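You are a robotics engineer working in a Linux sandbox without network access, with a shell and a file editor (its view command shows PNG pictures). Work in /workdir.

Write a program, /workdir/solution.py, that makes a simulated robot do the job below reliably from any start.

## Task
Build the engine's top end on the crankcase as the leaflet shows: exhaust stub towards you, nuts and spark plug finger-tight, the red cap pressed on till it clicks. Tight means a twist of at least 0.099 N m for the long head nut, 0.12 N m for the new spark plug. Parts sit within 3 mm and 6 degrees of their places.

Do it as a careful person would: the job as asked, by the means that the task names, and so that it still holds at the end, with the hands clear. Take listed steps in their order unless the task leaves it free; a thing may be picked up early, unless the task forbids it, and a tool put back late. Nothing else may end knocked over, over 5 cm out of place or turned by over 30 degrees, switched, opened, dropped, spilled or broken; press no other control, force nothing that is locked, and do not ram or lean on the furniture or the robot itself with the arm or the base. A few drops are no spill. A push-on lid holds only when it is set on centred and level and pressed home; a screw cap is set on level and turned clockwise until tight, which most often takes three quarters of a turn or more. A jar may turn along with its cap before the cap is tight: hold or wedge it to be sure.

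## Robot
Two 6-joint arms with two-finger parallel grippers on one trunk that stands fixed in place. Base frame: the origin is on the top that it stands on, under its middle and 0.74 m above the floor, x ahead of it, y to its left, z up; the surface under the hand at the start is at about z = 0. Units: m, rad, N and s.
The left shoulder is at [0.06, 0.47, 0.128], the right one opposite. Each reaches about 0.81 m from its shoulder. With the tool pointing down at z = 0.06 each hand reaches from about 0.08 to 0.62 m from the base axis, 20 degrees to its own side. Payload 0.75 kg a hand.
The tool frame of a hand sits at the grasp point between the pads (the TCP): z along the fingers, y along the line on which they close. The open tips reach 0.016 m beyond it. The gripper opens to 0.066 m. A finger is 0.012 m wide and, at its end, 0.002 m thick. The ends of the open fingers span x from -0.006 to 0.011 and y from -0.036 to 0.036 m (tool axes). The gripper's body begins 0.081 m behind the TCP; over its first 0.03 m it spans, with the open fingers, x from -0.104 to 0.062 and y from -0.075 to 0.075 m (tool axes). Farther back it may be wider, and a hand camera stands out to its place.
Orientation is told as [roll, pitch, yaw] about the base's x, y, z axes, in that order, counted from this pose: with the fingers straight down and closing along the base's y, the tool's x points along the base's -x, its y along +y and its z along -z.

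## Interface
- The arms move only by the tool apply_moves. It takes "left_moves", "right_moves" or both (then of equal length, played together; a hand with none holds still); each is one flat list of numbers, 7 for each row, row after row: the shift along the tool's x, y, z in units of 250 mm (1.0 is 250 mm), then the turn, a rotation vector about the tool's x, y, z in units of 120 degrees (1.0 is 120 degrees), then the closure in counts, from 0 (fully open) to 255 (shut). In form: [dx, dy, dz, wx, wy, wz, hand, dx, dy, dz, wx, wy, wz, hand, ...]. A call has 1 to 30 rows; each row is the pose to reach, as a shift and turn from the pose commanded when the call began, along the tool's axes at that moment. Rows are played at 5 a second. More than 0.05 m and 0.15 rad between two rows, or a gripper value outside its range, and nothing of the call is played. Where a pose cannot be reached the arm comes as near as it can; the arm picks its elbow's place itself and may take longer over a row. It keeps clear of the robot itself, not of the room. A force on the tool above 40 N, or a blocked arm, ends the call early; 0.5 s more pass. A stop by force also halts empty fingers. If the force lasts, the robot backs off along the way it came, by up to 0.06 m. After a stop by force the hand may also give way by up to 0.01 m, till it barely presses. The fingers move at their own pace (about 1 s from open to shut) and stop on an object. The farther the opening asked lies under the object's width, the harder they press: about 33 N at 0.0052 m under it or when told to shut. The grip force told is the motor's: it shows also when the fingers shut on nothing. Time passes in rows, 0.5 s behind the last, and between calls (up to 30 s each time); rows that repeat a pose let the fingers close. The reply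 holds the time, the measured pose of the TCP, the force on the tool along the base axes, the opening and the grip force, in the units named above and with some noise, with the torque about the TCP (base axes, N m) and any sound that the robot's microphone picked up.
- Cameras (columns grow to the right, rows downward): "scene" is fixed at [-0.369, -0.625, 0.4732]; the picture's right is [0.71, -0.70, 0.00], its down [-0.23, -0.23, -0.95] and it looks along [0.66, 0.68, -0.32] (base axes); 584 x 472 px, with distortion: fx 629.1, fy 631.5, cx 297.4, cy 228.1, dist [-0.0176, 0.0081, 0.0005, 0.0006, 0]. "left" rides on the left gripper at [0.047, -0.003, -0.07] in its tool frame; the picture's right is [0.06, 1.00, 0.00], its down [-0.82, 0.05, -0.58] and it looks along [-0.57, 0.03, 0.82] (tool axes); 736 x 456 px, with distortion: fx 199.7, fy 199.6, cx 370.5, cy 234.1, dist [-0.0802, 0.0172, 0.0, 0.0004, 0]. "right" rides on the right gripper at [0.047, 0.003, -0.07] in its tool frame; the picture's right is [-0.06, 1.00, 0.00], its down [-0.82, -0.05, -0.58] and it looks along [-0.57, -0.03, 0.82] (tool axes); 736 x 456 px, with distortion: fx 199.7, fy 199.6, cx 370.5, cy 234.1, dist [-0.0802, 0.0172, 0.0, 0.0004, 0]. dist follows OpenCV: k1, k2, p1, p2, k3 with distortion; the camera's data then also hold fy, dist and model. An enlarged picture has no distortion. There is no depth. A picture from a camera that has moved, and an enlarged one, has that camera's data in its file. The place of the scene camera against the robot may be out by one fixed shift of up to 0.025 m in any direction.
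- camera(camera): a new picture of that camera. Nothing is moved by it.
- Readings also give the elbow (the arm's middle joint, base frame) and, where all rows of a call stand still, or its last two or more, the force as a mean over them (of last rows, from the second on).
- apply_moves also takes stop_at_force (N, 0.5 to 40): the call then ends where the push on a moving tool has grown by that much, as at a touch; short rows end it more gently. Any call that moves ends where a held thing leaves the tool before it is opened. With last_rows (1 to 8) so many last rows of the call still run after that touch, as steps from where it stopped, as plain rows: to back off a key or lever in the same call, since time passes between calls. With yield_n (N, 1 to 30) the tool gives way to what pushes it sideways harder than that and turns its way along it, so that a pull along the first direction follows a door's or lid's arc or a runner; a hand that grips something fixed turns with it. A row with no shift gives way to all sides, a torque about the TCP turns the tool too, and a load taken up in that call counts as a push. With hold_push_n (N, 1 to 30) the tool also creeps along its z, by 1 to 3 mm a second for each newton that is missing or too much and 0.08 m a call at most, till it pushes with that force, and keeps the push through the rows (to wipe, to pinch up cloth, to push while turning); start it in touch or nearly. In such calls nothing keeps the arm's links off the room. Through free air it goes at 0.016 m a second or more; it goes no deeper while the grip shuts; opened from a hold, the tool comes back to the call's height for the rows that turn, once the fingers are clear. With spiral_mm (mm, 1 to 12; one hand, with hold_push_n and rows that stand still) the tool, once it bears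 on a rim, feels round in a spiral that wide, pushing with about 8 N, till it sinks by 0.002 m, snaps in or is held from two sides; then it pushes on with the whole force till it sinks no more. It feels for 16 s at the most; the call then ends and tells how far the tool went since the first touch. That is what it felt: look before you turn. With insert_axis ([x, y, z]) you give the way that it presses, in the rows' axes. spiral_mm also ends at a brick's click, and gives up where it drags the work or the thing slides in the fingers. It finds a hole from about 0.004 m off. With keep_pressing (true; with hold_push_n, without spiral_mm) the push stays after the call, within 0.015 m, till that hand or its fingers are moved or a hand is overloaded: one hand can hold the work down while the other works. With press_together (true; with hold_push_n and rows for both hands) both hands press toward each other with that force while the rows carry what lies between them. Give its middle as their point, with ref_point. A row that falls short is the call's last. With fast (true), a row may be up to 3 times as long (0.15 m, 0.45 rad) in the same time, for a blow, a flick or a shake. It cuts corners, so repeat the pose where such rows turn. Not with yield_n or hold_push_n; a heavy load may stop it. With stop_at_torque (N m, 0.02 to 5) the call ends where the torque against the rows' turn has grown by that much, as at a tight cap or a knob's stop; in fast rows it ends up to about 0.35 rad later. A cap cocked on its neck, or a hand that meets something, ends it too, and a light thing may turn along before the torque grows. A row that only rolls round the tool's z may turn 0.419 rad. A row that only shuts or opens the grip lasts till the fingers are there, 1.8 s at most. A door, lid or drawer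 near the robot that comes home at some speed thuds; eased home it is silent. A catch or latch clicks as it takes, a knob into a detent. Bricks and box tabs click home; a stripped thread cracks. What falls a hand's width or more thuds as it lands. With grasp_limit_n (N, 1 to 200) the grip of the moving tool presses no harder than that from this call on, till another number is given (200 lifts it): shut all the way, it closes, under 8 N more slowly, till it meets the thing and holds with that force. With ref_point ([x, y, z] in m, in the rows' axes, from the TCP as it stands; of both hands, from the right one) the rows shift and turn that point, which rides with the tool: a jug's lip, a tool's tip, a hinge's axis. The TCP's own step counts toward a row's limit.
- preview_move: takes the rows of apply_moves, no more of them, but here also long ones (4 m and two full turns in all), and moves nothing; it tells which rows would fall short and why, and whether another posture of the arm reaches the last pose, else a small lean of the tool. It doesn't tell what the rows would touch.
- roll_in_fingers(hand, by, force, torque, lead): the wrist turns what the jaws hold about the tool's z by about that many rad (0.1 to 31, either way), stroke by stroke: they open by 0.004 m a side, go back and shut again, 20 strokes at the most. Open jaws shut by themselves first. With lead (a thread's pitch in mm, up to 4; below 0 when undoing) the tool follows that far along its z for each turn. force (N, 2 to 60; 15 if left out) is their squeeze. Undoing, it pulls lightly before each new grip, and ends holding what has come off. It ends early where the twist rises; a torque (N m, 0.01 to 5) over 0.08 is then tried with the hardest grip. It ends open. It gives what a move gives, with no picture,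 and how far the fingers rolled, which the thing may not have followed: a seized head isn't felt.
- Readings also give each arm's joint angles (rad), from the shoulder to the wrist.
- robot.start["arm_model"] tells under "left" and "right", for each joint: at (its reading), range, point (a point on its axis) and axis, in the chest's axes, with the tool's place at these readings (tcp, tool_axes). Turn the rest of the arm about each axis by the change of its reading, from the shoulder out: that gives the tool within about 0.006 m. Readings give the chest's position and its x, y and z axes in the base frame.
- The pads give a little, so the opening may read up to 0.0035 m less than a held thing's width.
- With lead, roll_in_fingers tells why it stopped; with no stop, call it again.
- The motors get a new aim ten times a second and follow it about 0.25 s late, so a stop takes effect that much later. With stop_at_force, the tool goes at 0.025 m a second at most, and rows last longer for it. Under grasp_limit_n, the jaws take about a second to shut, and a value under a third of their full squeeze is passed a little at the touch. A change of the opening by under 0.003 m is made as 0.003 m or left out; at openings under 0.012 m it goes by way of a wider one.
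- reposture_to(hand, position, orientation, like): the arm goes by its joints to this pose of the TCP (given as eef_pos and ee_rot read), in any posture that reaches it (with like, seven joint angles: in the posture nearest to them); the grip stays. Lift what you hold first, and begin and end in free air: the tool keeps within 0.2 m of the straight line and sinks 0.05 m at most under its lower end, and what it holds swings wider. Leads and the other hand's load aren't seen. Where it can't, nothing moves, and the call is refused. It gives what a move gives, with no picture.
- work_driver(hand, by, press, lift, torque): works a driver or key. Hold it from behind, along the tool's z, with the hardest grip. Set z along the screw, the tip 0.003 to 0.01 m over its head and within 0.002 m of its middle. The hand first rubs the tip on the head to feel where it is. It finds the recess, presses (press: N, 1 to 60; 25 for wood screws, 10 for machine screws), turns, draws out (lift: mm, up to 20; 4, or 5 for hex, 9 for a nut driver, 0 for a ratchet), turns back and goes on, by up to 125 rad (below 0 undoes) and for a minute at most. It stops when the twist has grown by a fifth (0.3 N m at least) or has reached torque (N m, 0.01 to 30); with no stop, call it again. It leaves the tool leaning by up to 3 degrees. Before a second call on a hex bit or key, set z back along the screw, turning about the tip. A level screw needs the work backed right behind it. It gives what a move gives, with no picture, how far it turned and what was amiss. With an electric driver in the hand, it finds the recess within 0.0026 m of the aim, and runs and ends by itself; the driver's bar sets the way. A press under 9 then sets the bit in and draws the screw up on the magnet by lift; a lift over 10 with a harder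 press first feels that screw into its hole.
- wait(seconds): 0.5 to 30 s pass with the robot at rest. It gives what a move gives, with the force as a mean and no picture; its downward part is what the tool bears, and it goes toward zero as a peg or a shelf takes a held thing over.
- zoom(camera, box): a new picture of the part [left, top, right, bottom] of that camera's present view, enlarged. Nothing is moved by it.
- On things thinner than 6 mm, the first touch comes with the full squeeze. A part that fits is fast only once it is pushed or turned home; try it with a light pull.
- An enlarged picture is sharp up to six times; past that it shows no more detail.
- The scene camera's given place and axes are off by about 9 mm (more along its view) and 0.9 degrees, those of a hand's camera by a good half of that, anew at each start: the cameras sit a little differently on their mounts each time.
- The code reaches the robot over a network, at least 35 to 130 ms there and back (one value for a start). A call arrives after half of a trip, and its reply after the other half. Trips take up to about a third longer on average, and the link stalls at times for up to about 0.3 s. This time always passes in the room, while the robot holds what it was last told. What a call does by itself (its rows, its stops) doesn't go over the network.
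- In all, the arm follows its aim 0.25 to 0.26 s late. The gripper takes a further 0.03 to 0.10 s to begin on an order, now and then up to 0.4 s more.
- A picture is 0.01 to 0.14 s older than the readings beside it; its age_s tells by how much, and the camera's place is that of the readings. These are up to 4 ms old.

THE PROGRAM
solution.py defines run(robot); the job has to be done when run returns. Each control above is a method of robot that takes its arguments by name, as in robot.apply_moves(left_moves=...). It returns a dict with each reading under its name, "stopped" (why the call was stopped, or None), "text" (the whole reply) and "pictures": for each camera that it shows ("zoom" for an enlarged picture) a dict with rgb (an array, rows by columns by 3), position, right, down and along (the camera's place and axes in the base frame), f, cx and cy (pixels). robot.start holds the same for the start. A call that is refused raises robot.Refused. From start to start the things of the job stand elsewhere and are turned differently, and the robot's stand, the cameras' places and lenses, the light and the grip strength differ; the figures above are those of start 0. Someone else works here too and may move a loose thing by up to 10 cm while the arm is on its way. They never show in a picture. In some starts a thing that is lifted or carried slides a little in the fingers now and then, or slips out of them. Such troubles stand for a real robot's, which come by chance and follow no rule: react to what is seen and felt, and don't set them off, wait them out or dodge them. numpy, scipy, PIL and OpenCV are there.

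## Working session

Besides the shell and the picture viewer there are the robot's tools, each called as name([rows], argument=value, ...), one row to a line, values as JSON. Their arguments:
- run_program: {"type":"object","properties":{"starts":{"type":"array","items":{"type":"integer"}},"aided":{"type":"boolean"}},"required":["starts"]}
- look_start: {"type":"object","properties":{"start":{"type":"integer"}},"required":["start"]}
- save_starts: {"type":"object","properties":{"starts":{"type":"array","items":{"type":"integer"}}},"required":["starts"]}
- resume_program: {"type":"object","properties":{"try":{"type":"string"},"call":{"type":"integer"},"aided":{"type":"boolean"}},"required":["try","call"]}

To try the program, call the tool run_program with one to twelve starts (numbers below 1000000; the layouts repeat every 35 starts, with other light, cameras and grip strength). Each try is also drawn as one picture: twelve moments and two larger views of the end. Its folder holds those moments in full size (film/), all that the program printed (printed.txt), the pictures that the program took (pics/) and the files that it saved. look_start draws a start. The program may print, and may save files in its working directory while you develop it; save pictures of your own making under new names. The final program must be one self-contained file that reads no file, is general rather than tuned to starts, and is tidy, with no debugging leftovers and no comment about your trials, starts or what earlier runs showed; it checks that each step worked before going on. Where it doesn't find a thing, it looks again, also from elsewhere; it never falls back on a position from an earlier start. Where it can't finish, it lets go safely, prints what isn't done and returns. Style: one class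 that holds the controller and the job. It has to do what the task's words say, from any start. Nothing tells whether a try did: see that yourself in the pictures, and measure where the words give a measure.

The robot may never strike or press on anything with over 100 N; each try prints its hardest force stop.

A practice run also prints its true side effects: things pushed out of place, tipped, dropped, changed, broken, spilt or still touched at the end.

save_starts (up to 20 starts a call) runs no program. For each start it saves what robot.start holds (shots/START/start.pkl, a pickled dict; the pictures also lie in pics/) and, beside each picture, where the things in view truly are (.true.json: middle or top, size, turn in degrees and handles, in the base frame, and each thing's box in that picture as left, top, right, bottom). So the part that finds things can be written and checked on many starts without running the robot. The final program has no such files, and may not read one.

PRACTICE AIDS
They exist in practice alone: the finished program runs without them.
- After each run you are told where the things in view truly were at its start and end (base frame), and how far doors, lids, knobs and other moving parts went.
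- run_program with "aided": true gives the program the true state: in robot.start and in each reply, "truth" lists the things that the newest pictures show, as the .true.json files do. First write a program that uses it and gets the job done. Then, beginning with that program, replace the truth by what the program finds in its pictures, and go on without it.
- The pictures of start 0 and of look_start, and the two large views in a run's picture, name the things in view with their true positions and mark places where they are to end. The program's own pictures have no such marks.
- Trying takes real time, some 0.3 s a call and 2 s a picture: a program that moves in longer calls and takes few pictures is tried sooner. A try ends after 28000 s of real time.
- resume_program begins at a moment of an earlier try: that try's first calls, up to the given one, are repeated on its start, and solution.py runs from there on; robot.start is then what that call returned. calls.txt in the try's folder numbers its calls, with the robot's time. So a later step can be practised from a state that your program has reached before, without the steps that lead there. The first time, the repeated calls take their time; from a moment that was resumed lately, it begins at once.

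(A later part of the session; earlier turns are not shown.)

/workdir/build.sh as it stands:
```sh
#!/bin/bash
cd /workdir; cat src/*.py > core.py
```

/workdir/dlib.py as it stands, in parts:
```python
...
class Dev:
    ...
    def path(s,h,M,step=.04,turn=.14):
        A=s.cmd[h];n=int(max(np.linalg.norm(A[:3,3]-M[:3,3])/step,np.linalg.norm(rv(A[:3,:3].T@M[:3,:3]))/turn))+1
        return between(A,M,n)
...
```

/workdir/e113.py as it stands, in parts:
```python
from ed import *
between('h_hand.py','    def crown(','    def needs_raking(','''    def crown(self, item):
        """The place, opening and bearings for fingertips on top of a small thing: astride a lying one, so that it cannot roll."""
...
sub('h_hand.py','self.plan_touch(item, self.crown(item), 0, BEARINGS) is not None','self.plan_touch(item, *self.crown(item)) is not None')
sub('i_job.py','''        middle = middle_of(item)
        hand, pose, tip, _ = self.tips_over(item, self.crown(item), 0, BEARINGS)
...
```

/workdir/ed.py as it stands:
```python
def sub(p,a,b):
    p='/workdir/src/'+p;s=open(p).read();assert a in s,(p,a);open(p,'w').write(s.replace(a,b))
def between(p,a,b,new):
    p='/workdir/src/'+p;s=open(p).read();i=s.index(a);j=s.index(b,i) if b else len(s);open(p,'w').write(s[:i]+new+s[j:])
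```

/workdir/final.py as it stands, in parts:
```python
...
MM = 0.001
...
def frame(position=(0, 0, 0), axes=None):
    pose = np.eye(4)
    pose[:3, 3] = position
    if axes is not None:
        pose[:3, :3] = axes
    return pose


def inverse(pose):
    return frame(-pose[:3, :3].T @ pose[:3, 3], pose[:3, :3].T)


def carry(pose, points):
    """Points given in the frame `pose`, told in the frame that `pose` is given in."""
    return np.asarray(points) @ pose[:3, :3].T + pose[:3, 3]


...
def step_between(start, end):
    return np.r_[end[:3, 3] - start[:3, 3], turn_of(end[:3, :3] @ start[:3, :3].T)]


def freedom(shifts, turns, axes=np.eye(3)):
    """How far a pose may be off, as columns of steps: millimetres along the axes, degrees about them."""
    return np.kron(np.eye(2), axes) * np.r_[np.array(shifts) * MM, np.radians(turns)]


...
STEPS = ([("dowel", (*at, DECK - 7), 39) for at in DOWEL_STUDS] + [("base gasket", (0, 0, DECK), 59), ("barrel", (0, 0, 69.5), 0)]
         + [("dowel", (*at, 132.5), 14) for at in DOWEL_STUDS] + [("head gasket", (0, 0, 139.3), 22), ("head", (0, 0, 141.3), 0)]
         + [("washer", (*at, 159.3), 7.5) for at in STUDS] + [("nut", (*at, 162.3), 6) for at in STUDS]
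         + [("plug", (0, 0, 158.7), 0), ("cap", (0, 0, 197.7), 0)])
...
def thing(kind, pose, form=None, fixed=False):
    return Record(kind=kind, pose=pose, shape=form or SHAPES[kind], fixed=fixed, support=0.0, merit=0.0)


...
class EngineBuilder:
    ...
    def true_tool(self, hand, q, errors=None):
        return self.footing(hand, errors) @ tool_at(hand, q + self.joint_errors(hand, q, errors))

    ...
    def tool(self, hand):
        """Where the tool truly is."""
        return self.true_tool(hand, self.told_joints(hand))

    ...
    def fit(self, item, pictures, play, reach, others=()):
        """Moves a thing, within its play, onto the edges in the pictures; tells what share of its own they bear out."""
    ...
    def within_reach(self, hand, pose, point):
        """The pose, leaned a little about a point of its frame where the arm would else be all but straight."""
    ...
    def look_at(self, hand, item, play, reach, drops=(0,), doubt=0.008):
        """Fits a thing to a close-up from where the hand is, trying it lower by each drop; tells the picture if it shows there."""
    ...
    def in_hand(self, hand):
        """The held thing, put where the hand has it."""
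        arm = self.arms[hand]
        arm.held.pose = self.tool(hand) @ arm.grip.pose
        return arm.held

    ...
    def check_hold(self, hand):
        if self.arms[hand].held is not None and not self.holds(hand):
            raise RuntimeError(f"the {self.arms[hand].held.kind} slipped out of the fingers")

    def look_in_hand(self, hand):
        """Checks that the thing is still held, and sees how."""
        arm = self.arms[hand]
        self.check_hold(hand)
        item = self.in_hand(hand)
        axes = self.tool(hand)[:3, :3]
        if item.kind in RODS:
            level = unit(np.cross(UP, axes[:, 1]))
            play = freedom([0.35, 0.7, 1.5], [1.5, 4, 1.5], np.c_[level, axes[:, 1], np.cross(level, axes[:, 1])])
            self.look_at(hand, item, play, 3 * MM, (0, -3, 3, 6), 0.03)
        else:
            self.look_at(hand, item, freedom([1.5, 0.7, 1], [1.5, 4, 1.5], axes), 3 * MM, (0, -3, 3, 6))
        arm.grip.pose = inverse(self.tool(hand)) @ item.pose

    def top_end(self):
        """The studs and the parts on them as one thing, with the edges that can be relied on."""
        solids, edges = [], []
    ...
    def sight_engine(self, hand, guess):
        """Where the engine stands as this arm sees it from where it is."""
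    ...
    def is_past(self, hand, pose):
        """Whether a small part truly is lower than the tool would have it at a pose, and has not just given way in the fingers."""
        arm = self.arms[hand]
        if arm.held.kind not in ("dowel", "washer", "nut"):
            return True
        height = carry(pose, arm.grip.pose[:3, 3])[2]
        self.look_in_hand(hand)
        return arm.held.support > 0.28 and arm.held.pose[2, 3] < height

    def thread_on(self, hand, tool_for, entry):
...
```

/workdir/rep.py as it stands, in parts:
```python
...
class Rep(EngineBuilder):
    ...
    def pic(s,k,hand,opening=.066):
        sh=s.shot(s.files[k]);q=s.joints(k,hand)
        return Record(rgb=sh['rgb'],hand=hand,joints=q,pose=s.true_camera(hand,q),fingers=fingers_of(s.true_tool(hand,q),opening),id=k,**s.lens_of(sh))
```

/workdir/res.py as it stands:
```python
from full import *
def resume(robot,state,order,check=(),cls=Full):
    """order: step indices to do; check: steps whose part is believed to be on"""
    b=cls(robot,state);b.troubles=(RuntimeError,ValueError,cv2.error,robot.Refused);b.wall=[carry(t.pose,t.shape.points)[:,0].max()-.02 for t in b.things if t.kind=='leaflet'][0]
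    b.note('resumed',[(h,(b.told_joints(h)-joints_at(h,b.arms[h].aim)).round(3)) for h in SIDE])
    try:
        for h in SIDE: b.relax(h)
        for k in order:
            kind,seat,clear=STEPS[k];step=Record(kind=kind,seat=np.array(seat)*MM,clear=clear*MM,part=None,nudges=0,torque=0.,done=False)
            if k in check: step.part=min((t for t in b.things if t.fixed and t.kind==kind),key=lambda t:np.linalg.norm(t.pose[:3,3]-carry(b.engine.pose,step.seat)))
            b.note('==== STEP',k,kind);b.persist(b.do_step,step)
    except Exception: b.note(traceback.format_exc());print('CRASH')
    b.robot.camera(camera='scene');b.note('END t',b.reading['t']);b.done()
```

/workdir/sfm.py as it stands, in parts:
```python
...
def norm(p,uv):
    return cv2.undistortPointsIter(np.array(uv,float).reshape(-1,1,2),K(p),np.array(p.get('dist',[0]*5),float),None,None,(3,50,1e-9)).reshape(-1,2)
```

```bash
cd /workdir && cp -r src backup/src_056 && PYTHONPATH=. python - <<'E'
from ed import *
sub('h_hand.py','''            self.look_at(hand, item, play, 3 * MM, (0, -3, 3, 6), 0.03)
''','''            self.look_at(hand, item, play, 3 * MM, (0, -3, 3, 6), 0.03)
            if item.kind == "washer" and item.support < 0.8:
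                tipped = self.in_hand(hand)
''') if False else None
sub('h_hand.py','''        """Checks that the thing is still held, and sees how."""
        arm = self.arms[hand]
        self.check_hold(hand)
        item = self.in_hand(hand)
''','''        """Checks that the thing is still held, and sees how; a washer may have tipped far between the fingertips."""
        arm = self.arms[hand]
        self.check_hold(hand)
        item = self.in_hand(hand)
''')
sub('h_hand.py','''            self.look_at(hand, item, play, 3 * MM, (0, -3, 3, 6), 0.03)
''','''            self.look_at(hand, item, play, 3 * MM, (0, -3, 3, 6), 0.03)
            if item.kind == "washer" and item.support < 0.8:
                support, pose = item.support, item.pose
                self.look_at(hand, self.in_hand(hand), play * [1, 1, 1, 1, 3.5, 1], 3 * MM, (0, -3, 3, 6), 0.03)
                if item.support < support + 0.08:
                    item.support, item.pose = support, pose
''')
sub('i_job.py','''        return arm.held.support > 0.28 and arm.held.pose[2, 3] < height
''','''        hanging = 15 * MM * np.linalg.norm(arm.held.pose[:2, 2]) * (arm.held.kind == "washer")
        return arm.held.support > 0.28 and arm.held.pose[2, 3] + hanging < height
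''')
sub('i_job.py','''        """Whether a small part truly is lower than the tool would have it at a pose, and has not just given way in the fingers."""''',
'''        """Whether a small part truly is lower than the tool would have it at a pose, and has not just slid or tipped in the fingers."""''')
E
./build.sh; diff -r backup/src_056 src; sed -n 1784,1829p final.py; sed -n 1938,1959p final.py; sed -n '622,652p' runs/056_start620/calls.txt | tr '\n' ';'; cat full.py
```

```text
diff -r backup/src_056/h_hand.py src/h_hand.py
155c155
<         """Checks that the thing is still held, and sees how."""
---
>         """Checks that the thing is still held, and sees how; a washer may have tipped far between the fingertips."""
163a164,168
>             if item.kind == "washer" and item.support < 0.8:
>                 support, pose = item.support, item.pose
>                 self.look_at(hand, self.in_hand(hand), play * [1, 1, 1, 1, 3.5, 1], 3 * MM, (0, -3, 3, 6), 0.03)
>                 if item.support < support + 0.08:
>                     item.support, item.pose = support, pose
diff -r backup/src_056/i_job.py src/i_job.py
49c49
<         """Whether a small part truly is lower than the tool would have it at a pose, and has not just given way in the fingers."""
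---
>         """Whether a small part truly is lower than the tool would have it at a pose, and has not just slid or tipped in the fingers."""
55c55,56
<         return arm.held.support > 0.28 and arm.held.pose[2, 3] < height
---
>         hanging = 15 * MM * np.linalg.norm(arm.held.pose[:2, 2]) * (arm.held.kind == "washer")
>         return arm.held.support > 0.28 and arm.held.pose[2, 3] + hanging < height
    def pick(self, item, option):
        hand, grasp, arm = option.hand, option.grasp, self.arms[option.hand]
        item.pose = option.start
        way = item.pose[:3, 2] if item.kind in LARGE else UP

        def just_clear():
            pose = item.pose @ grasp.pose
            heights = (carry(item.pose, item.shape.points) - carry(pose, [0, 0, 16 * MM])) @ way
            return shifted(pose, way * (heights.max() + 6 * MM))

        def off_the_bench():
            pose = item.pose @ grasp.pose
            gap = self.gaps(hand, self.joints_for(hand, pose), grasp.opening)[0]
            return pose if item.kind in (*GASKETS, "washer") else shifted(pose, max(0.5 * MM - gap, 0) * UP)

        self.attempt(hand, item.pose @ grasp.pose)
        self.set_opening(hand, grasp.opening)
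        self.travel(hand, self.free_air_over(hand, just_clear())[-1])
        if not self.look_at(hand, item, self.play_of(item, 3), 7 * MM):
            raise RuntimeError(f"the {item.kind} is no longer where it was")
        self.glide(hand, just_clear())
        if not self.look_at(hand, item, self.play_of(item, 1.5), 4 * MM):
            raise RuntimeError(f"the {item.kind} is no longer where it was")
        self.settle(hand, just_clear(), sideways=1.2 * MM, upwards=2.5 * MM, tilt=0.02, tries=3)
        self.glide(hand, shifted(off_the_bench(), 1 * MM * way))
        self.settle(hand, off_the_bench(), [0, 0, 10 * MM], sideways=0.7 * MM, upwards=0.7 * MM)
        if (item.pose @ grasp.pose @ [0, 0, 16 * MM, 1])[2] > carry(item.pose, item.shape.points)[:, 2].max() - 2.6 * MM:
            self.press(hand, shifted(item.pose @ grasp.pose, -2 * MM * UP), [0, 0, 16 * MM], 3)
        self.look_at(hand, item, self.play_of(item, 1), 2 * MM)
        grip = inverse(self.tool(hand)) @ item.pose
        self.set_opening(hand, 0)
        if not 0.68 * grasp.width < self.opening(hand) < grasp.width + 3 * MM:
            self.set_opening(hand, grasp.opening)
            raise RuntimeError(f"the fingers missed the {item.kind}")
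        across = grip[:3, :3] @ grasp.pose[:3, 1]
        grip = frame(axes=turn(np.cross(across, [0, 1, 0]) * [1, 0, 1])) @ grip
        grip[1, 3] -= (grip @ grasp.pose)[1, 3]
        self.forget(item)
        for other in self.things:
            other.fixed |= other.kind == "holder" and np.linalg.norm(middle_of(other) - middle_of(item)) < 0.02
        arm.held, arm.grip, arm.width = item, thing(item.kind, grip), grasp.width
        arm.origin = None if is_askew(item) or item.kind == "washer" else item.pose
        if self.fallen is not None and self.fallen.kind == item.kind:
            self.fallen = None
        self.rise(hand)

    def fetch(self, kind, goals, tilts, rise):
        """Takes up a thing of a kind so that it can be brought to one of the goals; tells the hand and the goal."""
        for attempt in range(4):
            item = self.locate(kind)
            self.doubts.append(middle_of(item))
            direct = best = self.plan(item, goals, tilts, rise)
            if best is None or best.cost > 7 + 7 * (kind in GASKETS) + 2 * (kind == "washer") + 6 * attempt:
                best = self.cheaper(best, self.relay(item, goals, tilts, rise), 2)
            if kind in RODS and not is_askew(item) and (best is None or best.cost > 14 + 6 * attempt):
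                best = self.cheaper(best, self.shift(item), 7)
            if self.needs_raking(item, np.inf if best is None else best.cost):
                self.rake(item)
                continue
            if best is None:
                raise RuntimeError(f"no arm gets at the {kind}")
            self.pick(item, best)
            self.doubts.pop()
            if best is direct:
                return direct.hand, direct.goal
            self.set_down(best.hand, best.goal)
        raise RuntimeError(f"the {kind} could not be brought within reach")

622 789.4 s apply_moves;623 789.5 s zoom;624 790.3 s reposture_to;625 791.6 s apply_moves;626 791.7 s zoom;627 792.9 s apply_moves;628 795.6 s apply_moves;629 799.6 s apply_moves;630 799.6 s zoom;631 799.7 s zoom;632 800.7 s apply_moves;633 801.7 s apply_moves;634 801.7 s zoom;635 801.8 s zoom;636 802.7 s reposture_to;637 803.5 s reposture_to;638 804.3 s reposture_to;639 805.2 s apply_moves;640 805.2 s zoom;641 806.1 s reposture_to;642 806.8 s reposture_to;643 807.6 s reposture_to;644 807.7 s zoom;645 808.5 s apply_moves;646 809.3 s reposture_to;647 810.2 s apply_moves;648 811.6 s apply_moves;649 811.6 s zoom;650 811.7 s zoom;651 813.2 s apply_moves;652 817.4 s apply_moves;from dev import *
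import resource
class Full(Dev):
    LIMIT=12000
    def get_ready(s):
        super().get_ready();s.checkpoint('ready')
    def do_step(s,step):
        s.nstep=getattr(s,'nstep',0)+1;s.step=step
        s.note('TRY',step.kind,'t',s.reading['t'],'real',round(time.time()-s.t0),'cpu',round(time.process_time()))
        s.checkpoint('t%d'%s.nstep)
        if time.time()-s.t0>s.LIMIT: raise RuntimeError('time')
        super().do_step(step)
def whole(robot):
    b=Full(robot)
    try: b.build()
    except Exception: b.note(traceback.format_exc());print('CRASH')
    b.robot.camera(camera='scene');b.note('END t',b.reading['t'],'real',round(time.time()-b.t0),'cpu',round(time.process_time()),'rss',resource.getrusage(0).ru_maxrss//1024);b.done()
```

```bash
cd /workdir && cat > solution.py <<'E'
import sys
sys.path.insert(0, '/workdir')
from res import *
from rep import Rep
def run(robot):
    r=Rep('056_start620')
    idx={int(f.split('/')[-1].split('_')[0]):k for k,f in enumerate(r.files)}
    r.things=[t for t in r.things if t.fixed or t.kind in('board','foreign','cap','plug','nut')]
    for kind,seat,_ in STEPS[:11]: r.things.append(thing(kind,r.engine.pose@frame(np.array(seat)*MM),fixed=True))
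    p=r.pic(idx[681],'left',.015);tool=r.true_tool('left',p.joints)
    w=thing('washer',frame(carry(tool,[.0035,.0004,.0106])))
    print(r.fit(w,[p],freedom([1,1,1],[2,3,2],tool[:3,:3]),1.5*MM,[]))
    r.fallen=r.slipped=None
    for a in r.arms.values(): a.lag=a.lag*0;a.closure=0.
    a=r.arms['left'];a.closure=255.;a.held=w;a.grip=thing('washer',inverse(tool)@w.pose);a.width=.016;a.origin=None
    d={k:v for k,v in r.__dict__.items() if k not in('run','files','verbose','robot','logf','t0','npic','tag')};d['n']=639
    pickle.dump(d,open('st.pkl','wb'))
    class R(Full):
        def fetch(s,kind,goals,tilts,rise):
            if hasattr(s,'once'): return super().fetch(kind,goals,tilts,rise)
            s.once=1;now=s.in_hand('left').pose
            return 'left',min(goals,key=lambda g:np.linalg.norm(step_between(g,now)[3:]))
        def line_up(s,hand,goal,entry):
            if hasattr(s,'twice'): return super().line_up(hand,goal,entry)
            s.twice=1;arm=s.arms[hand];engine=s.sight_engine(hand,s.engine.pose);s.look_in_hand(hand)
            return lambda height:s.within_reach(hand,engine@frame([*goal[:2,3],height],goal[:3,:3])@inverse(arm.grip.pose),arm.grip.pose[:3,3])
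    resume(robot,'st.pkl',(11,),cls=R)
E
```

```text
(no output)
```

resume_program(try="056_start620", call=639, aided=true)

```text
start 620: the program ran to its end; ended at 815 s after 17 calls; force stops 5, the hardest at 51 N; side effects: none; picture: runs/057_start620/film.png
truly, at the start (base frame, m): grey base gasket middle [0.276, 0.421, 0.016], turned -110.0 degrees; copper head gasket middle [0.392, 0.422, 0.016], turned -117.0 degrees; black cylinder barrel middle [0.386, 0.226, 0.035], turned 35.0 degrees; finned cylinder head middle [0.206, 0.296, 0.015], turned -88.0 degrees; hollow dowel middle [0.433, 0.087, 0.007], turned 137.0 degrees; thick washer middle [0.258, -0.012, 0.021], turned -90.0 degrees; hollow dowel middle [0.131, 0.009, 0.007], turned -150.0 degrees; thick washer middle [0.258, -0.056, 0.021], turned -90.0 degrees; hollow dowel middle [0.371, 0.076, 0.007], turned 85.0 degrees; thick washer middle [0.258, -0.1, 0.021], turned -90.0 degrees; thick washer middle [0.258, -0.144, 0.021], turned -90.0 degrees; long head nut middle [0.438, -0.057, 0.007], turned -73.0 degrees; long head nut middle [0.197, -0.214, 0.007], turned -62.0 degrees; long head nut middle [0.447, -0.121, 0.007], turned -165.0 degrees; long head nut middle [0.096, -0.086, 0.007], turned -129.0 degrees; new spark plug middle [0.324, 0.048, 0.01], turned -149.0 degrees
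truly, at the end (base frame, m): grey base gasket middle [0.245, 0.121, 0.069], turned 0.0 degrees; copper head gasket middle [0.246, 0.119, 0.14], turned 90.0 degrees; black cylinder barrel middle [0.23, 0.12, 0.105], turned -90.0 degrees; finned cylinder head middle [0.245, 0.121, 0.156], turned -90.0 degrees; hollow dowel middle [0.217, 0.148, 0.14], turned -157.0 degrees; thick washer middle [0.217, 0.148, 0.161], turned -136.0 degrees; thick washer middle [0.217, 0.092, 0.161], turned 22.0 degrees; hollow dowel middle [0.273, 0.092, 0.068], turned 23.0 degrees; thick washer middle [0.273, 0.148, 0.161], turned -112.0 degrees; thick washer middle [0.273, 0.092, 0.161], turned -134.0 degrees; long head nut middle [0.438, -0.057, 0.007], turned -73.0 degrees; long head nut middle [0.197, -0.214, 0.007], turned -62.0 degrees; long head nut middle [0.447, -0.121, 0.007], turned -165.0 degrees; long head nut middle [0.096, -0.086, 0.007], turned -129.0 degrees; new spark plug middle [0.324, 0.048, 0.01], turned -149.0 degrees; red plug cap middle [0.445, 0.023, 0.01], turned 95.0 degrees
0.893125756219195
```

```bash
cd /workdir && cut -c1-170 runs/057_start620/log.txt; ls runs/057_start620/pics; cat runs/057_start620/calls.txt | tail -18 | tr '\n' ';'
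```

```text
[639 p0] resumed [('left', array([-1.189,  0.705, -0.416,  0.058, -0.241,  0.405])), ('right', array([-0.753, -1.151,  1.081, -0.551,  0.617, -2.247]))]
[641 p0] ==== STEP 11 washer
[641 p0] TRY washer t 806.8 real 3 cpu 1
[641 p0] CHECKPOINT t1 call 641
[642 p1] studs 0.47 [ -0.5   1.3   1.5   1.9   0.9 -28.8]
[643 p2] look washer [0.6, 0.55, 0.5, 0.26] [  0.1   0.    0.6 -48.   -2.   -0. ]
[644 p3] look washer [0.79, 0.8, 0.62, 0.33] [  -0.1    0.2    2.  -306.6    0.5   -0.3]
[648 p3]   settled 4 [-0.  -0.1 -0.5  5.4  5.4 -2.5]
[649 p3] lowered [ 0.3 -0.7  1.4] [5.8, -15.5, 8.6]
[650 p4] look washer [0.88, 0.73, 0.54, 0.42] [ 0.1  0.1  0.7 -8.1 -1.1 -0. ]
[654 p5] studs 0.5 [ -0.3   1.4   2.9   1.4  -0.5 -25. ]
[655 p6] look washer [0.9, 0.8, 0.53] [-0.2 -0.6 -1.3 -4.9 -4.4 -0. ]
[655 p6] brass 1.0 0.77
[655 p6] colour washer [0.74 0.75] 0.52
[655 p6]   yellow 1.0 1.0 [ 0.4  -0.34]
[655 p6] over seat washer True -0.3
[656 p6] END t 814.8
[656 p6] done
690_zoom.json
690_zoom.png
691_zoom.json
691_zoom.png
692_zoom.json
692_zoom.png
698_zoom.json
698_zoom.png
702_zoom.json
702_zoom.png
703_zoom.json
703_zoom.png
704_scene.json
704_scene.png
639 805.2 s apply_moves;640 806.0 s reposture_to;641 806.8 s reposture_to;642 806.8 s zoom;643 807.0 s zoom;644 807.1 s zoom;645 808.4 s apply_moves;646 809.1 s reposture_to;647 809.9 s reposture_to;648 810.7 s reposture_to;649 811.5 s reposture_to;650 811.5 s zoom;651 812.3 s reposture_to;652 813.3 s apply_moves;653 814.8 s apply_moves;654 814.9 s zoom;655 815.1 s zoom;656 815.1 s camera;
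```

```bash
cd /workdir && PYTHONPATH=. python - <<'E'
from ed import *
sub('i_job.py','''"""Whether a small part truly is lower than the tool would have it at a pose, and has not just slid or tipped in the fingers."""''',
'''"""Whether a small part truly is lower than the tool would have it at a pose, and has not slid or tipped instead."""''')
E
./build.sh && python strip.py && cp final.py solution.py && cp final.py backup/final_058.py && diff backup/final_056.py solution.py; grep -n "^import\|^from\|open(\|pickle\|workdir\|truth" solution.py
```

```text
lines 2450 longest 132 classes ['EngineBuilder']
unknown set()
unknown attrs set()
1748c1748
<         """Checks that the thing is still held, and sees how."""
---
>         """Checks that the thing is still held, and sees how; a washer may have tipped far between the fingertips."""
1756a1757,1761
>             if item.kind == "washer" and item.support < 0.8:
>                 support, pose = item.support, item.pose
>                 self.look_at(hand, self.in_hand(hand), play * [1, 1, 1, 1, 3.5, 1], 3 * MM, (0, -3, 3, 6), 0.03)
>                 if item.support < support + 0.08:
>                     item.support, item.pose = support, pose
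2027c2032
<         """Whether a small part truly is lower than the tool would have it at a pose, and has not just given way in the fingers."""
---
>         """Whether a small part truly is lower than the tool would have it at a pose, and has not slid or tipped instead."""
2033c2038,2039
<         return arm.held.support > 0.28 and arm.held.pose[2, 3] < height
---
>         hanging = 15 * MM * np.linalg.norm(arm.held.pose[:2, 2]) * (arm.held.kind == "washer")
>         return arm.held.support > 0.28 and arm.held.pose[2, 3] + hanging < height
2:from types import SimpleNamespace as Record
4:import cv2
5:import numpy as np
6:import scipy.sparse.linalg
7:from scipy import sparse
8:from scipy.spatial.transform import Rotation
392:    """About how far the points lie outside a thing; never more than in truth."""
```

run_program(starts=[643,647,650,651,653,654,657,662,666,676])

```text
start 643: the program ran to its end; ended at 2199 s after 1452 calls; force stops 4, the hardest at 40 N; side effects: none; picture: runs/058_start643/film.png
truly, at the start (base frame, m): grey base gasket middle [0.195, 0.184, 0.016], turned -93.0 degrees; copper head gasket middle [0.401, 0.314, 0.016], turned -76.0 degrees; black cylinder barrel middle [0.419, 0.075, 0.035], turned 1.0 degrees; finned cylinder head middle [0.148, 0.016, 0.015], turned -9.0 degrees; hollow dowel middle [0.22, -0.043, 0.007], turned -112.0 degrees; thick washer middle [0.324, -0.151, 0.021], turned -81.0 degrees; hollow dowel middle [0.338, 0.134, 0.007], turned -17.0 degrees; thick washer middle [0.331, -0.195, 0.021], turned -81.0 degrees; hollow dowel middle [0.382, -0.401, 0.007], turned 122.0 degrees; thick washer middle [0.338, -0.238, 0.021], turned -81.0 degrees; hollow dowel middle [0.07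, -0.307, 0.007], turned -69.0 degrees; thick washer middle [0.345, -0.281, 0.021], turned -81.0 degrees; long head nut middle [0.454, -0.034, 0.007], turned -65.0 degrees; long head nut middle [0.241, 0.094, 0.007], turned 90.0 degrees; long head nut middle [0.157, -0.067, 0.007], turned -117.0 degrees; long head nut middle [0.139, -0.361, 0.007], turned 77.0 degrees
truly, at the end (base frame, m): grey base gasket middle [0.295, -0.03, 0.069], turned 179.0 degrees; copper head gasket middle [0.295, -0.029, 0.14], turned 180.0 degrees; black cylinder barrel middle [0.28, -0.03, 0.104], turned -90.0 degrees; finned cylinder head middle [0.295, -0.03, 0.156], turned 90.0 degrees; thick washer middle [0.323, -0.002, 0.16], turned -113.0 degrees; thick washer middle [0.267, -0.058, 0.16], turned -46.0 degrees; thick washer middle [0.323, -0.058, 0.16], turned 19.0 degrees; long head nut middle [0.267, -0.002, 0.174], turned -139.0 degrees; long head nut middle [0.323, -0.058, 0.174], turned 41.0 degrees; long head nut middle [0.267, -0.058, 0.174], turned 109.0 degrees; long head nut middle [0.323, -0.002, 0.174], turned -146.0 degrees; new spark plug middle [0.295, -0.03, 0.193], turned 36.0 degrees; red plug cap middle [0.295, -0.03, 0.223], turned -149.0 degrees; new shoe middle [0.255, -0.482, 0.014], turned -90.0 degrees; flange nut middle [0.295, -0.67, 0.093], turned -90.0 degrees; blue shoe spring middle [0.298, -0.643, 0.059], turned 175.0 degrees
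Trying again: the dowel does not go home.
Trying again: it found no way there; nothing moved.
Trying again: the fingers missed the plug.
The top end is built. Twists at the wrist in N m: nut 0.23, nut 0.21, nut 0.24, nut 0.24, plug 0.23.

start 647: the program ran to its end; ended at 2227 s after 1399 calls; force stops 2, the hardest at 40 N; side effects: none; picture: runs/058_start647/film.png
truly, at the start (base frame, m): grey base gasket middle [0.311, 0.315, 0.016], turned -115.0 degrees; copper head gasket middle [0.441, 0.269, 0.016], turned -100.0 degrees; black cylinder barrel middle [0.343, 0.152, 0.035], turned -91.0 degrees; finned cylinder head middle [0.119, -0.052, 0.015], turned -124.0 degrees; hollow dowel middle [0.169, -0.144, 0.007], turned 9.0 degrees; thick washer middle [0.308, -0.162, 0.021], turned -90.0 degrees; hollow dowel middle [0.076, -0.301, 0.007], turned 18.0 degrees; thick washer middle [0.308, -0.206, 0.021], turned -90.0 degrees; hollow dowel middle [0.216, -0.28, 0.005], turned -88.0 degrees; thick washer middle [0.308, -0.25, 0.021], turned -90.0 degrees; thick washer middle [0.308, -0.294, 0.021], turned -90.0 degrees; long head nut middle [0.215, 0.072, 0.007], turned 18.0 degrees; long head nut middle [0.406, 0.018, 0.007], turned 141.0 degrees; long head nut middle [0.477, -0.236, 0.007], turned -6.0 degrees; long head nut middle [0.419, -0.029, 0.007], turned -169.0 degrees; new spark plug middle [0.275, -0.335, 0.01], turned -75.0 degrees
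truly, at the end (base frame, m): grey base gasket middle [0.295, -0.03, 0.069], turned 0.0 degrees; copper head gasket middle [0.294, -0.031, 0.14], turned -90.0 degrees; black cylinder barrel middle [0.28, -0.03, 0.104], turned -90.0 degrees; finned cylinder head middle [0.295, -0.03, 0.156], turned 90.0 degrees; thick washer middle [0.267, -0.058, 0.16], turned 45.0 degrees; thick washer middle [0.323, -0.058, 0.16], turned 67.0 degrees; thick washer middle [0.267, -0.002, 0.16], turned 66.0 degrees; thick washer middle [0.323, -0.001, 0.16], turned 67.0 degrees; long head nut middle [0.267, -0.002, 0.174], turned -20.0 degrees; long head nut middle [0.267, -0.058, 0.174], turned -111.0 degrees; long head nut middle [0.323, -0.002, 0.174], turned -9.0 degrees; long head nut middle [0.323, -0.058, 0.174], turned 40.0 degrees; new spark plug middle [0.295, -0.03, 0.193], turned 86.0 degrees; red plug cap middle [0.295, -0.03, 0.223], turned 12.0 degrees; new shoe middle [0.255, -0.482, 0.014], turned -90.0 degrees; flange nut middle [0.295, -0.67, 0.093], turned -90.0 degrees
The top end is built. Twists at the wrist in N m: nut 0.24, nut 0.25, nut 0.22, nut 0.22, plug 0.28.

start 650: the program ran to its end; ended at 2103 s after 1389 calls; force stops 3, the hardest at 40 N; side effects: none; picture: runs/058_start650/film.png
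truly, at the start (base frame, m): grey base gasket middle [0.224, 0.245, 0.016], turned -86.0 degrees; copper head gasket middle [0.365, 0.334, 0.016], turned -95.0 degrees; black cylinder barrel middle [0.367, 0.165, 0.035], turned -170.0 degrees; finned cylinder head middle [0.118, -0.071, 0.015], turned 89.0 degrees; hollow dowel middle [0.236, 0.175, 0.007], turned -13.0 degrees; thick washer middle [0.316, -0.197, 0.021], turned -91.0 degrees; thick washer middle [0.316, -0.241, 0.021], turned -91.0 degrees; hollow dowel middle [0.412, -0.181, 0.016], turned 13.0 degrees; thick washer middle [0.315, -0.285, 0.021], turned -91.0 degrees; hollow dowel middle [0.423, -0.332, 0.016], turned -37.0 degrees; thick washer middle [0.314, -0.329, 0.021], turned -91.0 degrees; long head nut middle [0.41, -0.061, 0.007], turned 19.0 degrees; long head nut middle [0.206, -0.117, 0.007], turned 41.0 degrees; long head nut middle [0.244, 0.108, 0.007], turned -34.0 degrees; long head nut middle [0.513, -0.23, 0.007], turned 96.0 degrees; new spark plug middle [0.189, 0.036, 0.01], turned -34.0 degrees
truly, at the end (base frame, m): grey base gasket middle [0.295, -0.03, 0.069], turned 180.0 degrees; copper head gasket middle [0.294, -0.031, 0.14], turned 90.0 degrees; black cylinder barrel middle [0.28, -0.03, 0.104], turned -90.0 degrees; finned cylinder head middle [0.295, -0.031, 0.156], turned -90.0 degrees; hollow dowel middle [0.267, -0.002, 0.068], turned -102.0 degrees; thick washer middle [0.267, -0.058, 0.16], turned -45.0 degrees; hollow dowel middle [0.323, -0.058, 0.139], turned 161.0 degrees; thick washer middle [0.323, -0.002, 0.16], turned -113.0 degrees; hollow dowel middle [0.323, -0.058, 0.068], turned -142.0 degrees; thick washer middle [0.323, -0.058, 0.16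], turned -91.0 degrees; thick washer middle [0.267, -0.002, 0.16], turned -91.0 degrees; long head nut middle [0.323, -0.002, 0.174], turned 162.0 degrees; long head nut middle [0.323, -0.058, 0.174], turned 1.0 degrees; long head nut middle [0.267, -0.002, 0.174], turned 104.0 degrees; long head nut middle [0.267, -0.058, 0.174], turned 19.0 degrees; new spark plug middle [0.295, -0.031, 0.193], turned -87.0 degrees
Trying again: the nut is no longer where it was.
The top end is built. Twists at the wrist in N m: nut 0.21, nut 0.24, nut 0.26, nut 0.21, plug 0.24.

start 651: the program ran to its end; ended at 2261 s after 1560 calls; force stops 4, the hardest at 40 N; side effects: none; picture: runs/058_start651/film.png
truly, at the start (base frame, m): grey base gasket middle [0.199, 0.323, 0.016], turned -61.0 degrees; copper head gasket middle [0.313, 0.338, 0.016], turned -97.0 degrees; black cylinder barrel middle [0.336, 0.16, 0.035], turned 44.0 degrees; finned cylinder head middle [0.134, 0.155, 0.015], turned -97.0 degrees; hollow dowel middle [0.133, -0.06, 0.007], turned -35.0 degrees; thick washer middle [0.258, -0.112, 0.021], turned -90.0 degrees; hollow dowel middle [0.113, -0.278, 0.007], turned 155.0 degrees; thick washer middle [0.258, -0.156, 0.021], turned -90.0 degrees; hollow dowel middle [0.3, -0.286, 0.007], turned 126.0 degrees; thick washer middle [0.258, -0.2, 0.021], turned -90.0 degrees; hollow dowel middle [0.152, -0.127, 0.007], turned 100.0 degrees; thick washer middle [0.258, -0.244, 0.021], turned -90.0 degrees; long head nut middle [0.388, -0.08, 0.007], turned 76.0 degrees; long head nut middle [0.345, 0.003, 0.007], turned 60.0 degrees; long head nut middle [0.365, -0.178, 0.016], turned 10.0 degrees; new spark plug middle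 [0.105, -0.161, 0.01], turned -160.0 degrees
truly, at the end (base frame, m): grey base gasket middle [0.245, 0.02, 0.069], turned 0.0 degrees; copper head gasket middle [0.245, 0.02, 0.14], turned 0.0 degrees; black cylinder barrel middle [0.23, 0.02, 0.104], turned -90.0 degrees; finned cylinder head middle [0.245, 0.019, 0.156], turned 90.0 degrees; thick washer middle [0.273, -0.008, 0.16], turned 40.0 degrees; thick washer middle [0.217, -0.007, 0.16], turned -59.0 degrees; thick washer middle [0.273, 0.048, 0.16], turned 19.0 degrees; thick washer middle [0.216, 0.048, 0.16], turned -135.0 degrees; long head nut middle [0.273, -0.008, 0.174], turned 27.0 degrees; long head nut middle [0.273, 0.048, 0.174], turned -84.0 degrees; long head nut middle [0.217, 0.048, 0.174], turned -3.0 degrees; long head nut middle [0.217, -0.008, 0.174], turned 50.0 degrees; new spark plug middle [0.245, 0.019, 0.193], turned 7.0 degrees; red plug cap middle [0.245, 0.019, 0.223], turned -121.0 degrees; flange nut middle [0.245, -0.62, 0.093], turned -90.0 degrees; blue shoe spring middle [0.248, -0.593, 0.059], turned 175.0 degrees
Trying again: the washer does not go on.
The top end is built. Twists at the wrist in N m: nut 0.22, nut 0.22, nut 0.23, nut 0.23, plug 0.26.

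start 653: the program ran to its end; ended at 2339 s after 1510 calls; force stops 4, the hardest at 51 N; side effects: none; picture: runs/058_start653/film.png
truly, at the start (base frame, m): grey base gasket middle [0.302, 0.388, 0.016], turned -108.0 degrees; copper head gasket middle [0.417, 0.396, 0.016], turned -101.0 degrees; black cylinder barrel middle [0.375, 0.246, 0.035], turned -107.0 degrees; finned cylinder head middle [0.174, 0.187, 0.015], turned -32.0 degrees; hollow dowel middle [0.195, 0.067, 0.007], turned -20.0 degrees; thick washer middle [0.308, -0.062, 0.021], turned -90.0 degrees; hollow dowel middle [0.148, -0.054, 0.007], turned 64.0 degrees; thick washer middle [0.308, -0.106, 0.021], turned -90.0 degrees; hollow dowel middle [0.134, 0.073, 0.007], turned -38.0 degrees; thick washer middle [0.308, -0.15, 0.021], turned -90.0 degrees; hollow dowel middle [0.206, -0.034, 0.007], turned 14.0 degrees; thick washer middle [0.308, -0.194, 0.021], turned -90.0 degrees; long head nut middle [0.399, -0.257, 0.007], turned -126.0 degrees; long head nut middle [0.437, -0.151, 0.016], turned 8.0 degrees; long head nut middle [0.108, -0.036, 0.007], turned 56.0 degrees; long head nut middle [0.599, -0.145, 0.007], turned -129.0 degrees
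truly, at the end (base frame, m): grey base gasket middle [0.295, 0.07, 0.069], turned 0.0 degrees; copper head gasket middle [0.296, 0.07, 0.14], turned 0.0 degrees; black cylinder barrel middle [0.28, 0.07, 0.104], turned -90.0 degrees; finned cylinder head middle [0.296, 0.069, 0.156], turned 90.0 degrees; thick washer middle [0.323, 0.098, 0.16], turned -158.0 degrees; thick washer middle [0.267, 0.098, 0.16], turned -135.0 degrees; thick washer middle [0.323, 0.042, 0.16], turned -161.0 degrees; long head nut middle [0.267, 0.042, 0.174], turned -55.0 degrees; long head nut middle [0.323, 0.042, 0.174], turned 104.0 degrees; long head nut middle [0.323, 0.098, 0.174], turned -70.0 degrees; long head nut middle [0.267, 0.098, 0.174], turned 180.0 degrees; new spark plug middle [0.296, 0.069, 0.193], turned 76.0 degrees; red plug cap middle [0.296, 0.069, 0.223], turned -101.0 degrees; flange nut middle [0.295, -0.57, 0.093], turned -90.0 degrees; blue shoe spring middle [0.297, -0.543, 0.059], turned 175.0 degrees; clutch bell middle [0.295, -0.57, 0.061], turned -91.0 degrees
Trying again: the right arm was stopped on its way.
Trying again: the washer is no longer where it was.
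The top end is built. Twists at the wrist in N m: nut 0.22, nut 0.21, nut 0.21, nut 0.21, plug 0.25.

start 654: the program ran to its end; ended at 2268 s after 1455 calls; force stops 1, the hardest at 40 N; side effects: none; picture: runs/058_start654/film.png
truly, at the start (base frame, m): grey base gasket middle [0.203, 0.204, 0.016], turned -114.0 degrees; copper head gasket middle [0.431, 0.244, 0.016], turned -75.0 degrees; black cylinder barrel middle [0.432, -0.006, 0.035], turned 155.0 degrees; finned cylinder head middle [0.123, 0.018, 0.015], turned -94.0 degrees; hollow dowel middle [0.33, 0.045, 0.015], turned -109.0 degrees; thick washer middle [0.308, -0.162, 0.021], turned -90.0 degrees; hollow dowel middle [0.159, -0.056, 0.007], turned 151.0 degrees; thick washer middle [0.308, -0.206, 0.021], turned -90.0 degrees; hollow dowel middle [0.338, -0.116, 0.007], turned 106.0 degrees; thick washer middle [0.308, -0.25, 0.021], turned -90.0 degrees; hollow dowel middle [0.234, -0.134, 0.005], turned 15.0 degrees; thick washer middle [0.308, -0.294, 0.021], turned -90.0 degrees; long head nut middle [0.288, 0.063, 0.007], turned 103.0 degrees; long head nut middle [0.195, -0.153, 0.007], turned 56.0 degrees; long head nut middle [0.474, -0.195, 0.007], turned -70.0 degrees; long head nut middle [0.387, -0.382, 0.007], turned 25.0 degrees
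truly, at the end (base frame, m): grey base gasket middle [0.295, -0.03, 0.069], turned -180.0 degrees; copper head gasket middle [0.295, -0.03, 0.14], turned -180.0 degrees; black cylinder barrel middle [0.28, -0.03, 0.104], turned -90.0 degrees; finned cylinder head middle [0.295, -0.03, 0.156], turned 90.0 degrees; thick washer middle [0.323, -0.002, 0.16], turned -25.0 degrees; thick washer middle [0.323, -0.058, 0.16], turned 0.0 degrees; thick washer middle [0.267, -0.057, 0.16], turned -23.0 degrees; long head nut middle [0.323, -0.002, 0.174], turned 35.0 degrees; long head nut middle [0.267, -0.058, 0.174], turned 39.0 degrees; long head nut middle [0.323, -0.058, 0.174], turned 48.0 degrees; long head nut middle [0.267, -0.002, 0.174], turned -139.0 degrees; new spark plug middle [0.295, -0.03, 0.193], turned 94.0 degrees; red plug cap middle [0.295, -0.03, 0.223], turned -155.0 degrees; new shoe middle [0.255, -0.482, 0.014], turned -90.0 degrees; flange nut middle [0.295, -0.67, 0.093], turned -90.0 degrees; blue shoe spring middle [0.298, -0.643, 0.059], turned 175.0 degrees
The top end is built. Twists at the wrist in N m: nut 0.23, nut 0.22, nut 0.25, nut 0.23, plug 0.27.

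start 657: the program ran to its end; ended at 819 s after 417 calls; force stops 3, the hardest at 40 N; side effects: none; picture: runs/058_start657/film.png
truly, at the start (base frame, m): grey base gasket middle [0.264, 0.393, 0.016], turned -69.0 degrees; copper head gasket middle [0.393, 0.361, 0.016], turned -84.0 degrees; black cylinder barrel middle [0.432, 0.229, 0.035], turned -53.0 degrees; finned cylinder head middle [0.177, 0.267, 0.015], turned 41.0 degrees; hollow dowel middle [0.262, 0.204, 0.007], turned -162.0 degrees; thick washer middle [0.34, -0.076, 0.021], turned -89.0 degrees; hollow dowel middle [0.197, -0.093, 0.007], turned 44.0 degrees; thick washer middle [0.341, -0.12, 0.021], turned -89.0 degrees; hollow dowel middle [0.406, 0.052, 0.007], turned -65.0 degrees; thick washer middle [0.342, -0.164, 0.021], turned -89.0 degrees; hollow dowel middle [0.247, 0.059, 0.015], turned -86.0 degrees; thick washer middle [0.343, -0.208, 0.021], turned -89.0 degrees; long head nut middle [0.181, 0.142, 0.007], turned 88.0 degrees; long head nut middle [0.093, -0.014, 0.007], turned -7.0 degrees; long head nut middle [0.44, 0.014, 0.007], turned -152.0 degrees; long head nut middle [0.487, 0.08, 0.007], turned -142.0 degrees
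truly, at the end (base frame, m): grey base gasket middle [0.295, 0.07, 0.069], turned 0.0 degrees; copper head gasket middle [0.393, 0.361, 0.016], turned -84.0 degrees; black cylinder barrel middle [0.28, 0.07, 0.105], turned -90.0 degrees; finned cylinder head middle [0.177, 0.267, 0.015], turned 41.0 degrees; thick washer middle [0.34, -0.076, 0.021], turned -89.0 degrees; thick washer middle [0.341, -0.12, 0.021], turned -89.0 degrees; hollow dowel middle [0.267, 0.098, 0.068], turned -19.0 degrees; thick washer middle [0.342, -0.164, 0.021], turned -89.0 degrees; hollow dowel middle [0.247, 0.059, 0.015], turned -86.0 degrees; thick washer middle [0.343, -0.208, 0.021], turned -89.0 degrees; long head nut middle [0.181, 0.142, 0.007], turned 88.0 degrees; long head nut middle [0.093, -0.014, 0.007], turned -7.0 degrees; long head nut middle [0.44, 0.014, 0.007], turned -152.0 degrees; long head nut middle [0.487, 0.08, 0.007], turned -142.0 degrees; new spark plug middle [0.317, -0.283, 0.01], turned 180.0 degrees; red plug cap middle [0.446, -0.222, 0.019], turned 99.0 degrees
Trying again: the dowel is no longer where it was.
Trying again: the dowel is no longer where it was.
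Trying again: the dowel is no longer where it was.
Trying again: no arm gets at the dowel.
Trying again: no arm gets at the dowel.
Trying again: no arm gets at the dowel.
Trying again: no arm gets at the dowel.
Trying again: no arm gets at the dowel.
Trying again: no arm gets at the dowel.
Trying again: no arm gets at the dowel.
Stopped: no arm gets at the dowel. Not done: dowel, head gasket, head, washer, washer, washer, washer, nut, nut, nut, nut, plug, cap.

start 662: the program ran to its end; ended at 2268 s after 1505 calls; force stops 12, the hardest at 40 N; side effects: none; picture: runs/058_start662/film.png
truly, at the start (base frame, m): grey base gasket middle [0.232, 0.366, 0.016], turned -75.0 degrees; copper head gasket middle [0.361, 0.27, 0.016], turned -94.0 degrees; black cylinder barrel middle [0.377, 0.033, 0.035], turned 110.0 degrees; finned cylinder head middle [0.113, 0.193, 0.015], turned 19.0 degrees; hollow dowel middle [0.436, -0.103, 0.007], turned 121.0 degrees; thick washer middle [0.258, -0.112, 0.021], turned -90.0 degrees; hollow dowel middle [0.436, -0.05, 0.007], turned 55.0 degrees; thick washer middle [0.258, -0.156, 0.021], turned -90.0 degrees; hollow dowel middle [0.155, -0.142, 0.007], turned -34.0 degrees; thick washer middle [0.258, -0.2, 0.021], turned -90.0 degrees; hollow dowel middle [0.336, -0.049, 0.007], turned -60.0 degrees; thick washer middle [0.258, -0.244, 0.021], turned -90.0 degrees; long head nut middle [0.461, -0.256, 0.007], turned 102.0 degrees; long head nut middle [0.076, -0.062, 0.007], turned 16.0 degrees; long head nut middle [0.196, 0.113, 0.007], turned 95.0 degrees; long head nut middle [0.133, -0.317, 0.007], turned -87.0 degrees
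truly, at the end (base frame, m): grey base gasket middle [0.245, 0.02, 0.069], turned 0.0 degrees; copper head gasket middle [0.246, 0.02, 0.14], turned 0.0 degrees; black cylinder barrel middle [0.23, 0.02, 0.104], turned -90.0 degrees; finned cylinder head middle [0.245, 0.02, 0.156], turned -90.0 degrees; hollow dowel middle [0.273, -0.008, 0.068], turned -161.0 degrees; thick washer middle [0.273, -0.008, 0.16], turned 65.0 degrees; thick washer middle [0.217, -0.008, 0.16], turned -22.0 degrees; long head nut middle [0.217, 0.048, 0.174], turned 162.0 degrees; long head nut middle [0.217, -0.008, 0.174], turned 35.0 degrees; long head nut middle [0.273, -0.008, 0.174], turned -35.0 degrees; new spark plug middle [0.245, 0.02, 0.193], turned -49.0 degrees; red plug cap middle [0.245, 0.02, 0.223], turned 82.0 degrees; flange nut middle [0.245, -0.62, 0.093], turned -90.0 degrees; blue shoe spring middle [0.248, -0.593, 0.059], turned 175.0 degrees; clutch bell middle [0.245, -0.62, 0.061], turned -90.0 degrees; new shoe middle [0.31, -0.432, 0.014], turned -90.0 degrees
Trying again: the left arm was stopped on its way.
The top end is built. Twists at the wrist in N m: nut 0.24, nut 0.27, nut 0.26, nut 0.24, plug 0.23.

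start 666: the program ran to its end; ended at 2177 s after 1446 calls; force stops 2, the hardest at 40 N; side effects: none; picture: runs/058_start666/film.png
truly, at the start (base frame, m): grey base gasket middle [0.207, 0.34, 0.016], turned -94.0 degrees; copper head gasket middle [0.391, 0.396, 0.016], turned -121.0 degrees; black cylinder barrel middle [0.374, 0.252, 0.035], turned -179.0 degrees; finned cylinder head middle [0.106, 0.041, 0.015], turned -88.0 degrees; hollow dowel middle [0.173, 0.039, 0.007], turned 158.0 degrees; thick washer middle [0.305, -0.052, 0.021], turned -87.0 degrees; hollow dowel middle [0.411, 0.043, 0.007], turned 113.0 degrees; thick washer middle [0.308, -0.096, 0.021], turned -87.0 degrees; hollow dowel middle [0.416, 0.072, 0.007], turned -134.0 degrees; thick washer middle [0.31, -0.14, 0.021], turned -87.0 degrees; hollow dowel middle [0.216, 0.119, 0.007], turned -67.0 degrees; thick washer middle [0.313, -0.184, 0.021], turned -87.0 degrees; long head nut middle [0.225, -0.278, 0.007], turned -103.0 degrees; long head nut middle [0.305, -0.247, 0.007], turned -85.0 degrees; long head nut middle [0.246, -0.105, 0.016], turned 106.0 degrees; long head nut middle [0.571, -0.106, 0.007], turned -101.0 degrees
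truly, at the end (base frame, m): grey base gasket middle [0.295, 0.069, 0.069], turned 0.0 degrees; copper head gasket middle [0.295, 0.07, 0.14], turned 90.0 degrees; black cylinder barrel middle [0.28, 0.07, 0.104], turned -90.0 degrees; finned cylinder head middle [0.294, 0.07, 0.156], turned -90.0 degrees; thick washer middle [0.267, 0.098, 0.16], turned -69.0 degrees; hollow dowel middle [0.267, 0.098, 0.068], turned 57.0 degrees; hollow dowel middle [0.267, 0.098, 0.139], turned -165.0 degrees; thick washer middle [0.323, 0.098, 0.16], turned 1.0 degrees; long head nut middle [0.323, 0.098, 0.174], turned 175.0 degrees; long head nut middle [0.323, 0.042, 0.174], turned -168.0 degrees; long head nut middle [0.267, 0.098, 0.174], turned 163.0 degrees; long head nut middle [0.267, 0.042, 0.174], turned 23.0 degrees; new spark plug middle [0.294, 0.07, 0.193], turned -30.0 degrees; red plug cap middle [0.294, 0.07, 0.223], turned -87.0 degrees; flange nut middle [0.295, -0.57, 0.093], turned -90.0 degrees; blue shoe spring middle [0.297, -0.543, 0.059], turned 175.0 degrees
Trying again: the nut is no longer where it was.
The top end is built. Twists at the wrist in N m: nut 0.18, nut 0.20, nut 0.34, nut 0.25, plug 0.55.

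start 676: the program ran to its end; ended at 2190 s after 1433 calls; force stops 3, the hardest at 40 N; side effects: none; picture: runs/058_start676/film.png
truly, at the start (base frame, m): grey base gasket middle [0.192, 0.304, 0.016], turned -76.0 degrees; copper head gasket middle [0.363, 0.288, 0.016], turned -84.0 degrees; black cylinder barrel middle [0.411, 0.159, 0.035], turned -173.0 degrees; finned cylinder head middle [0.208, 0.17, 0.015], turned 165.0 degrees; hollow dowel middle [0.28, -0.357, 0.007], turned -135.0 degrees; thick washer middle [0.31, -0.16, 0.021], turned -89.0 degrees; hollow dowel middle [0.111, -0.234, 0.007], turned -161.0 degrees; thick washer middle [0.31, -0.204, 0.021], turned -89.0 degrees; hollow dowel middle [0.092, -0.14, 0.007], turned 36.0 degrees; thick washer middle [0.311, -0.248, 0.021], turned -89.0 degrees; hollow dowel middle [0.336, 0.077, 0.007], turned -94.0 degrees; thick washer middle [0.312, -0.292, 0.021], turned -89.0 degrees; long head nut middle [0.13, -0.117, 0.007], turned 36.0 degrees; long head nut middle [0.334, 0.121, 0.007], turned -57.0 degrees; long head nut middle [0.316, 0.042, 0.015], turned 61.0 degrees; long head nut middle [0.187, -0.286, 0.007], turned -96.0 degrees
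truly, at the end (base frame, m): grey base gasket middle [0.295, -0.03, 0.069], turned 179.0 degrees; copper head gasket middle [0.296, -0.03, 0.14], turned 180.0 degrees; black cylinder barrel middle [0.28, -0.03, 0.104], turned -90.0 degrees; finned cylinder head middle [0.295, -0.029, 0.156], turned 90.0 degrees; thick washer middle [0.267, -0.058, 0.16], turned 62.0 degrees; thick washer middle [0.323, -0.002, 0.16], turned -115.0 degrees; thick washer middle [0.267, -0.002, 0.16], turned -91.0 degrees; thick washer middle [0.323, -0.058, 0.16], turned -1.0 degrees; long head nut middle [0.267, -0.058, 0.174], turned 50.0 degrees; long head nut middle [0.323, -0.058, 0.174], turned -78.0 degrees; long head nut middle [0.267, -0.002, 0.174], turned -2.0 degrees; long head nut middle [0.323, -0.002, 0.174], turned -86.0 degrees; new spark plug middle [0.295, -0.029, 0.193], turned 77.0 degrees; red plug cap middle [0.295, -0.029, 0.223], turned -62.0 degrees; new shoe middle [0.254, -0.482, 0.014], turned -90.0 degrees; flange nut middle [0.295, -0.67, 0.093], turned -90.0 degrees
The top end is built. Twists at the wrist in N m: nut 0.24, nut 0.24, nut 0.23, nut 0.28, plug 0.23.
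```

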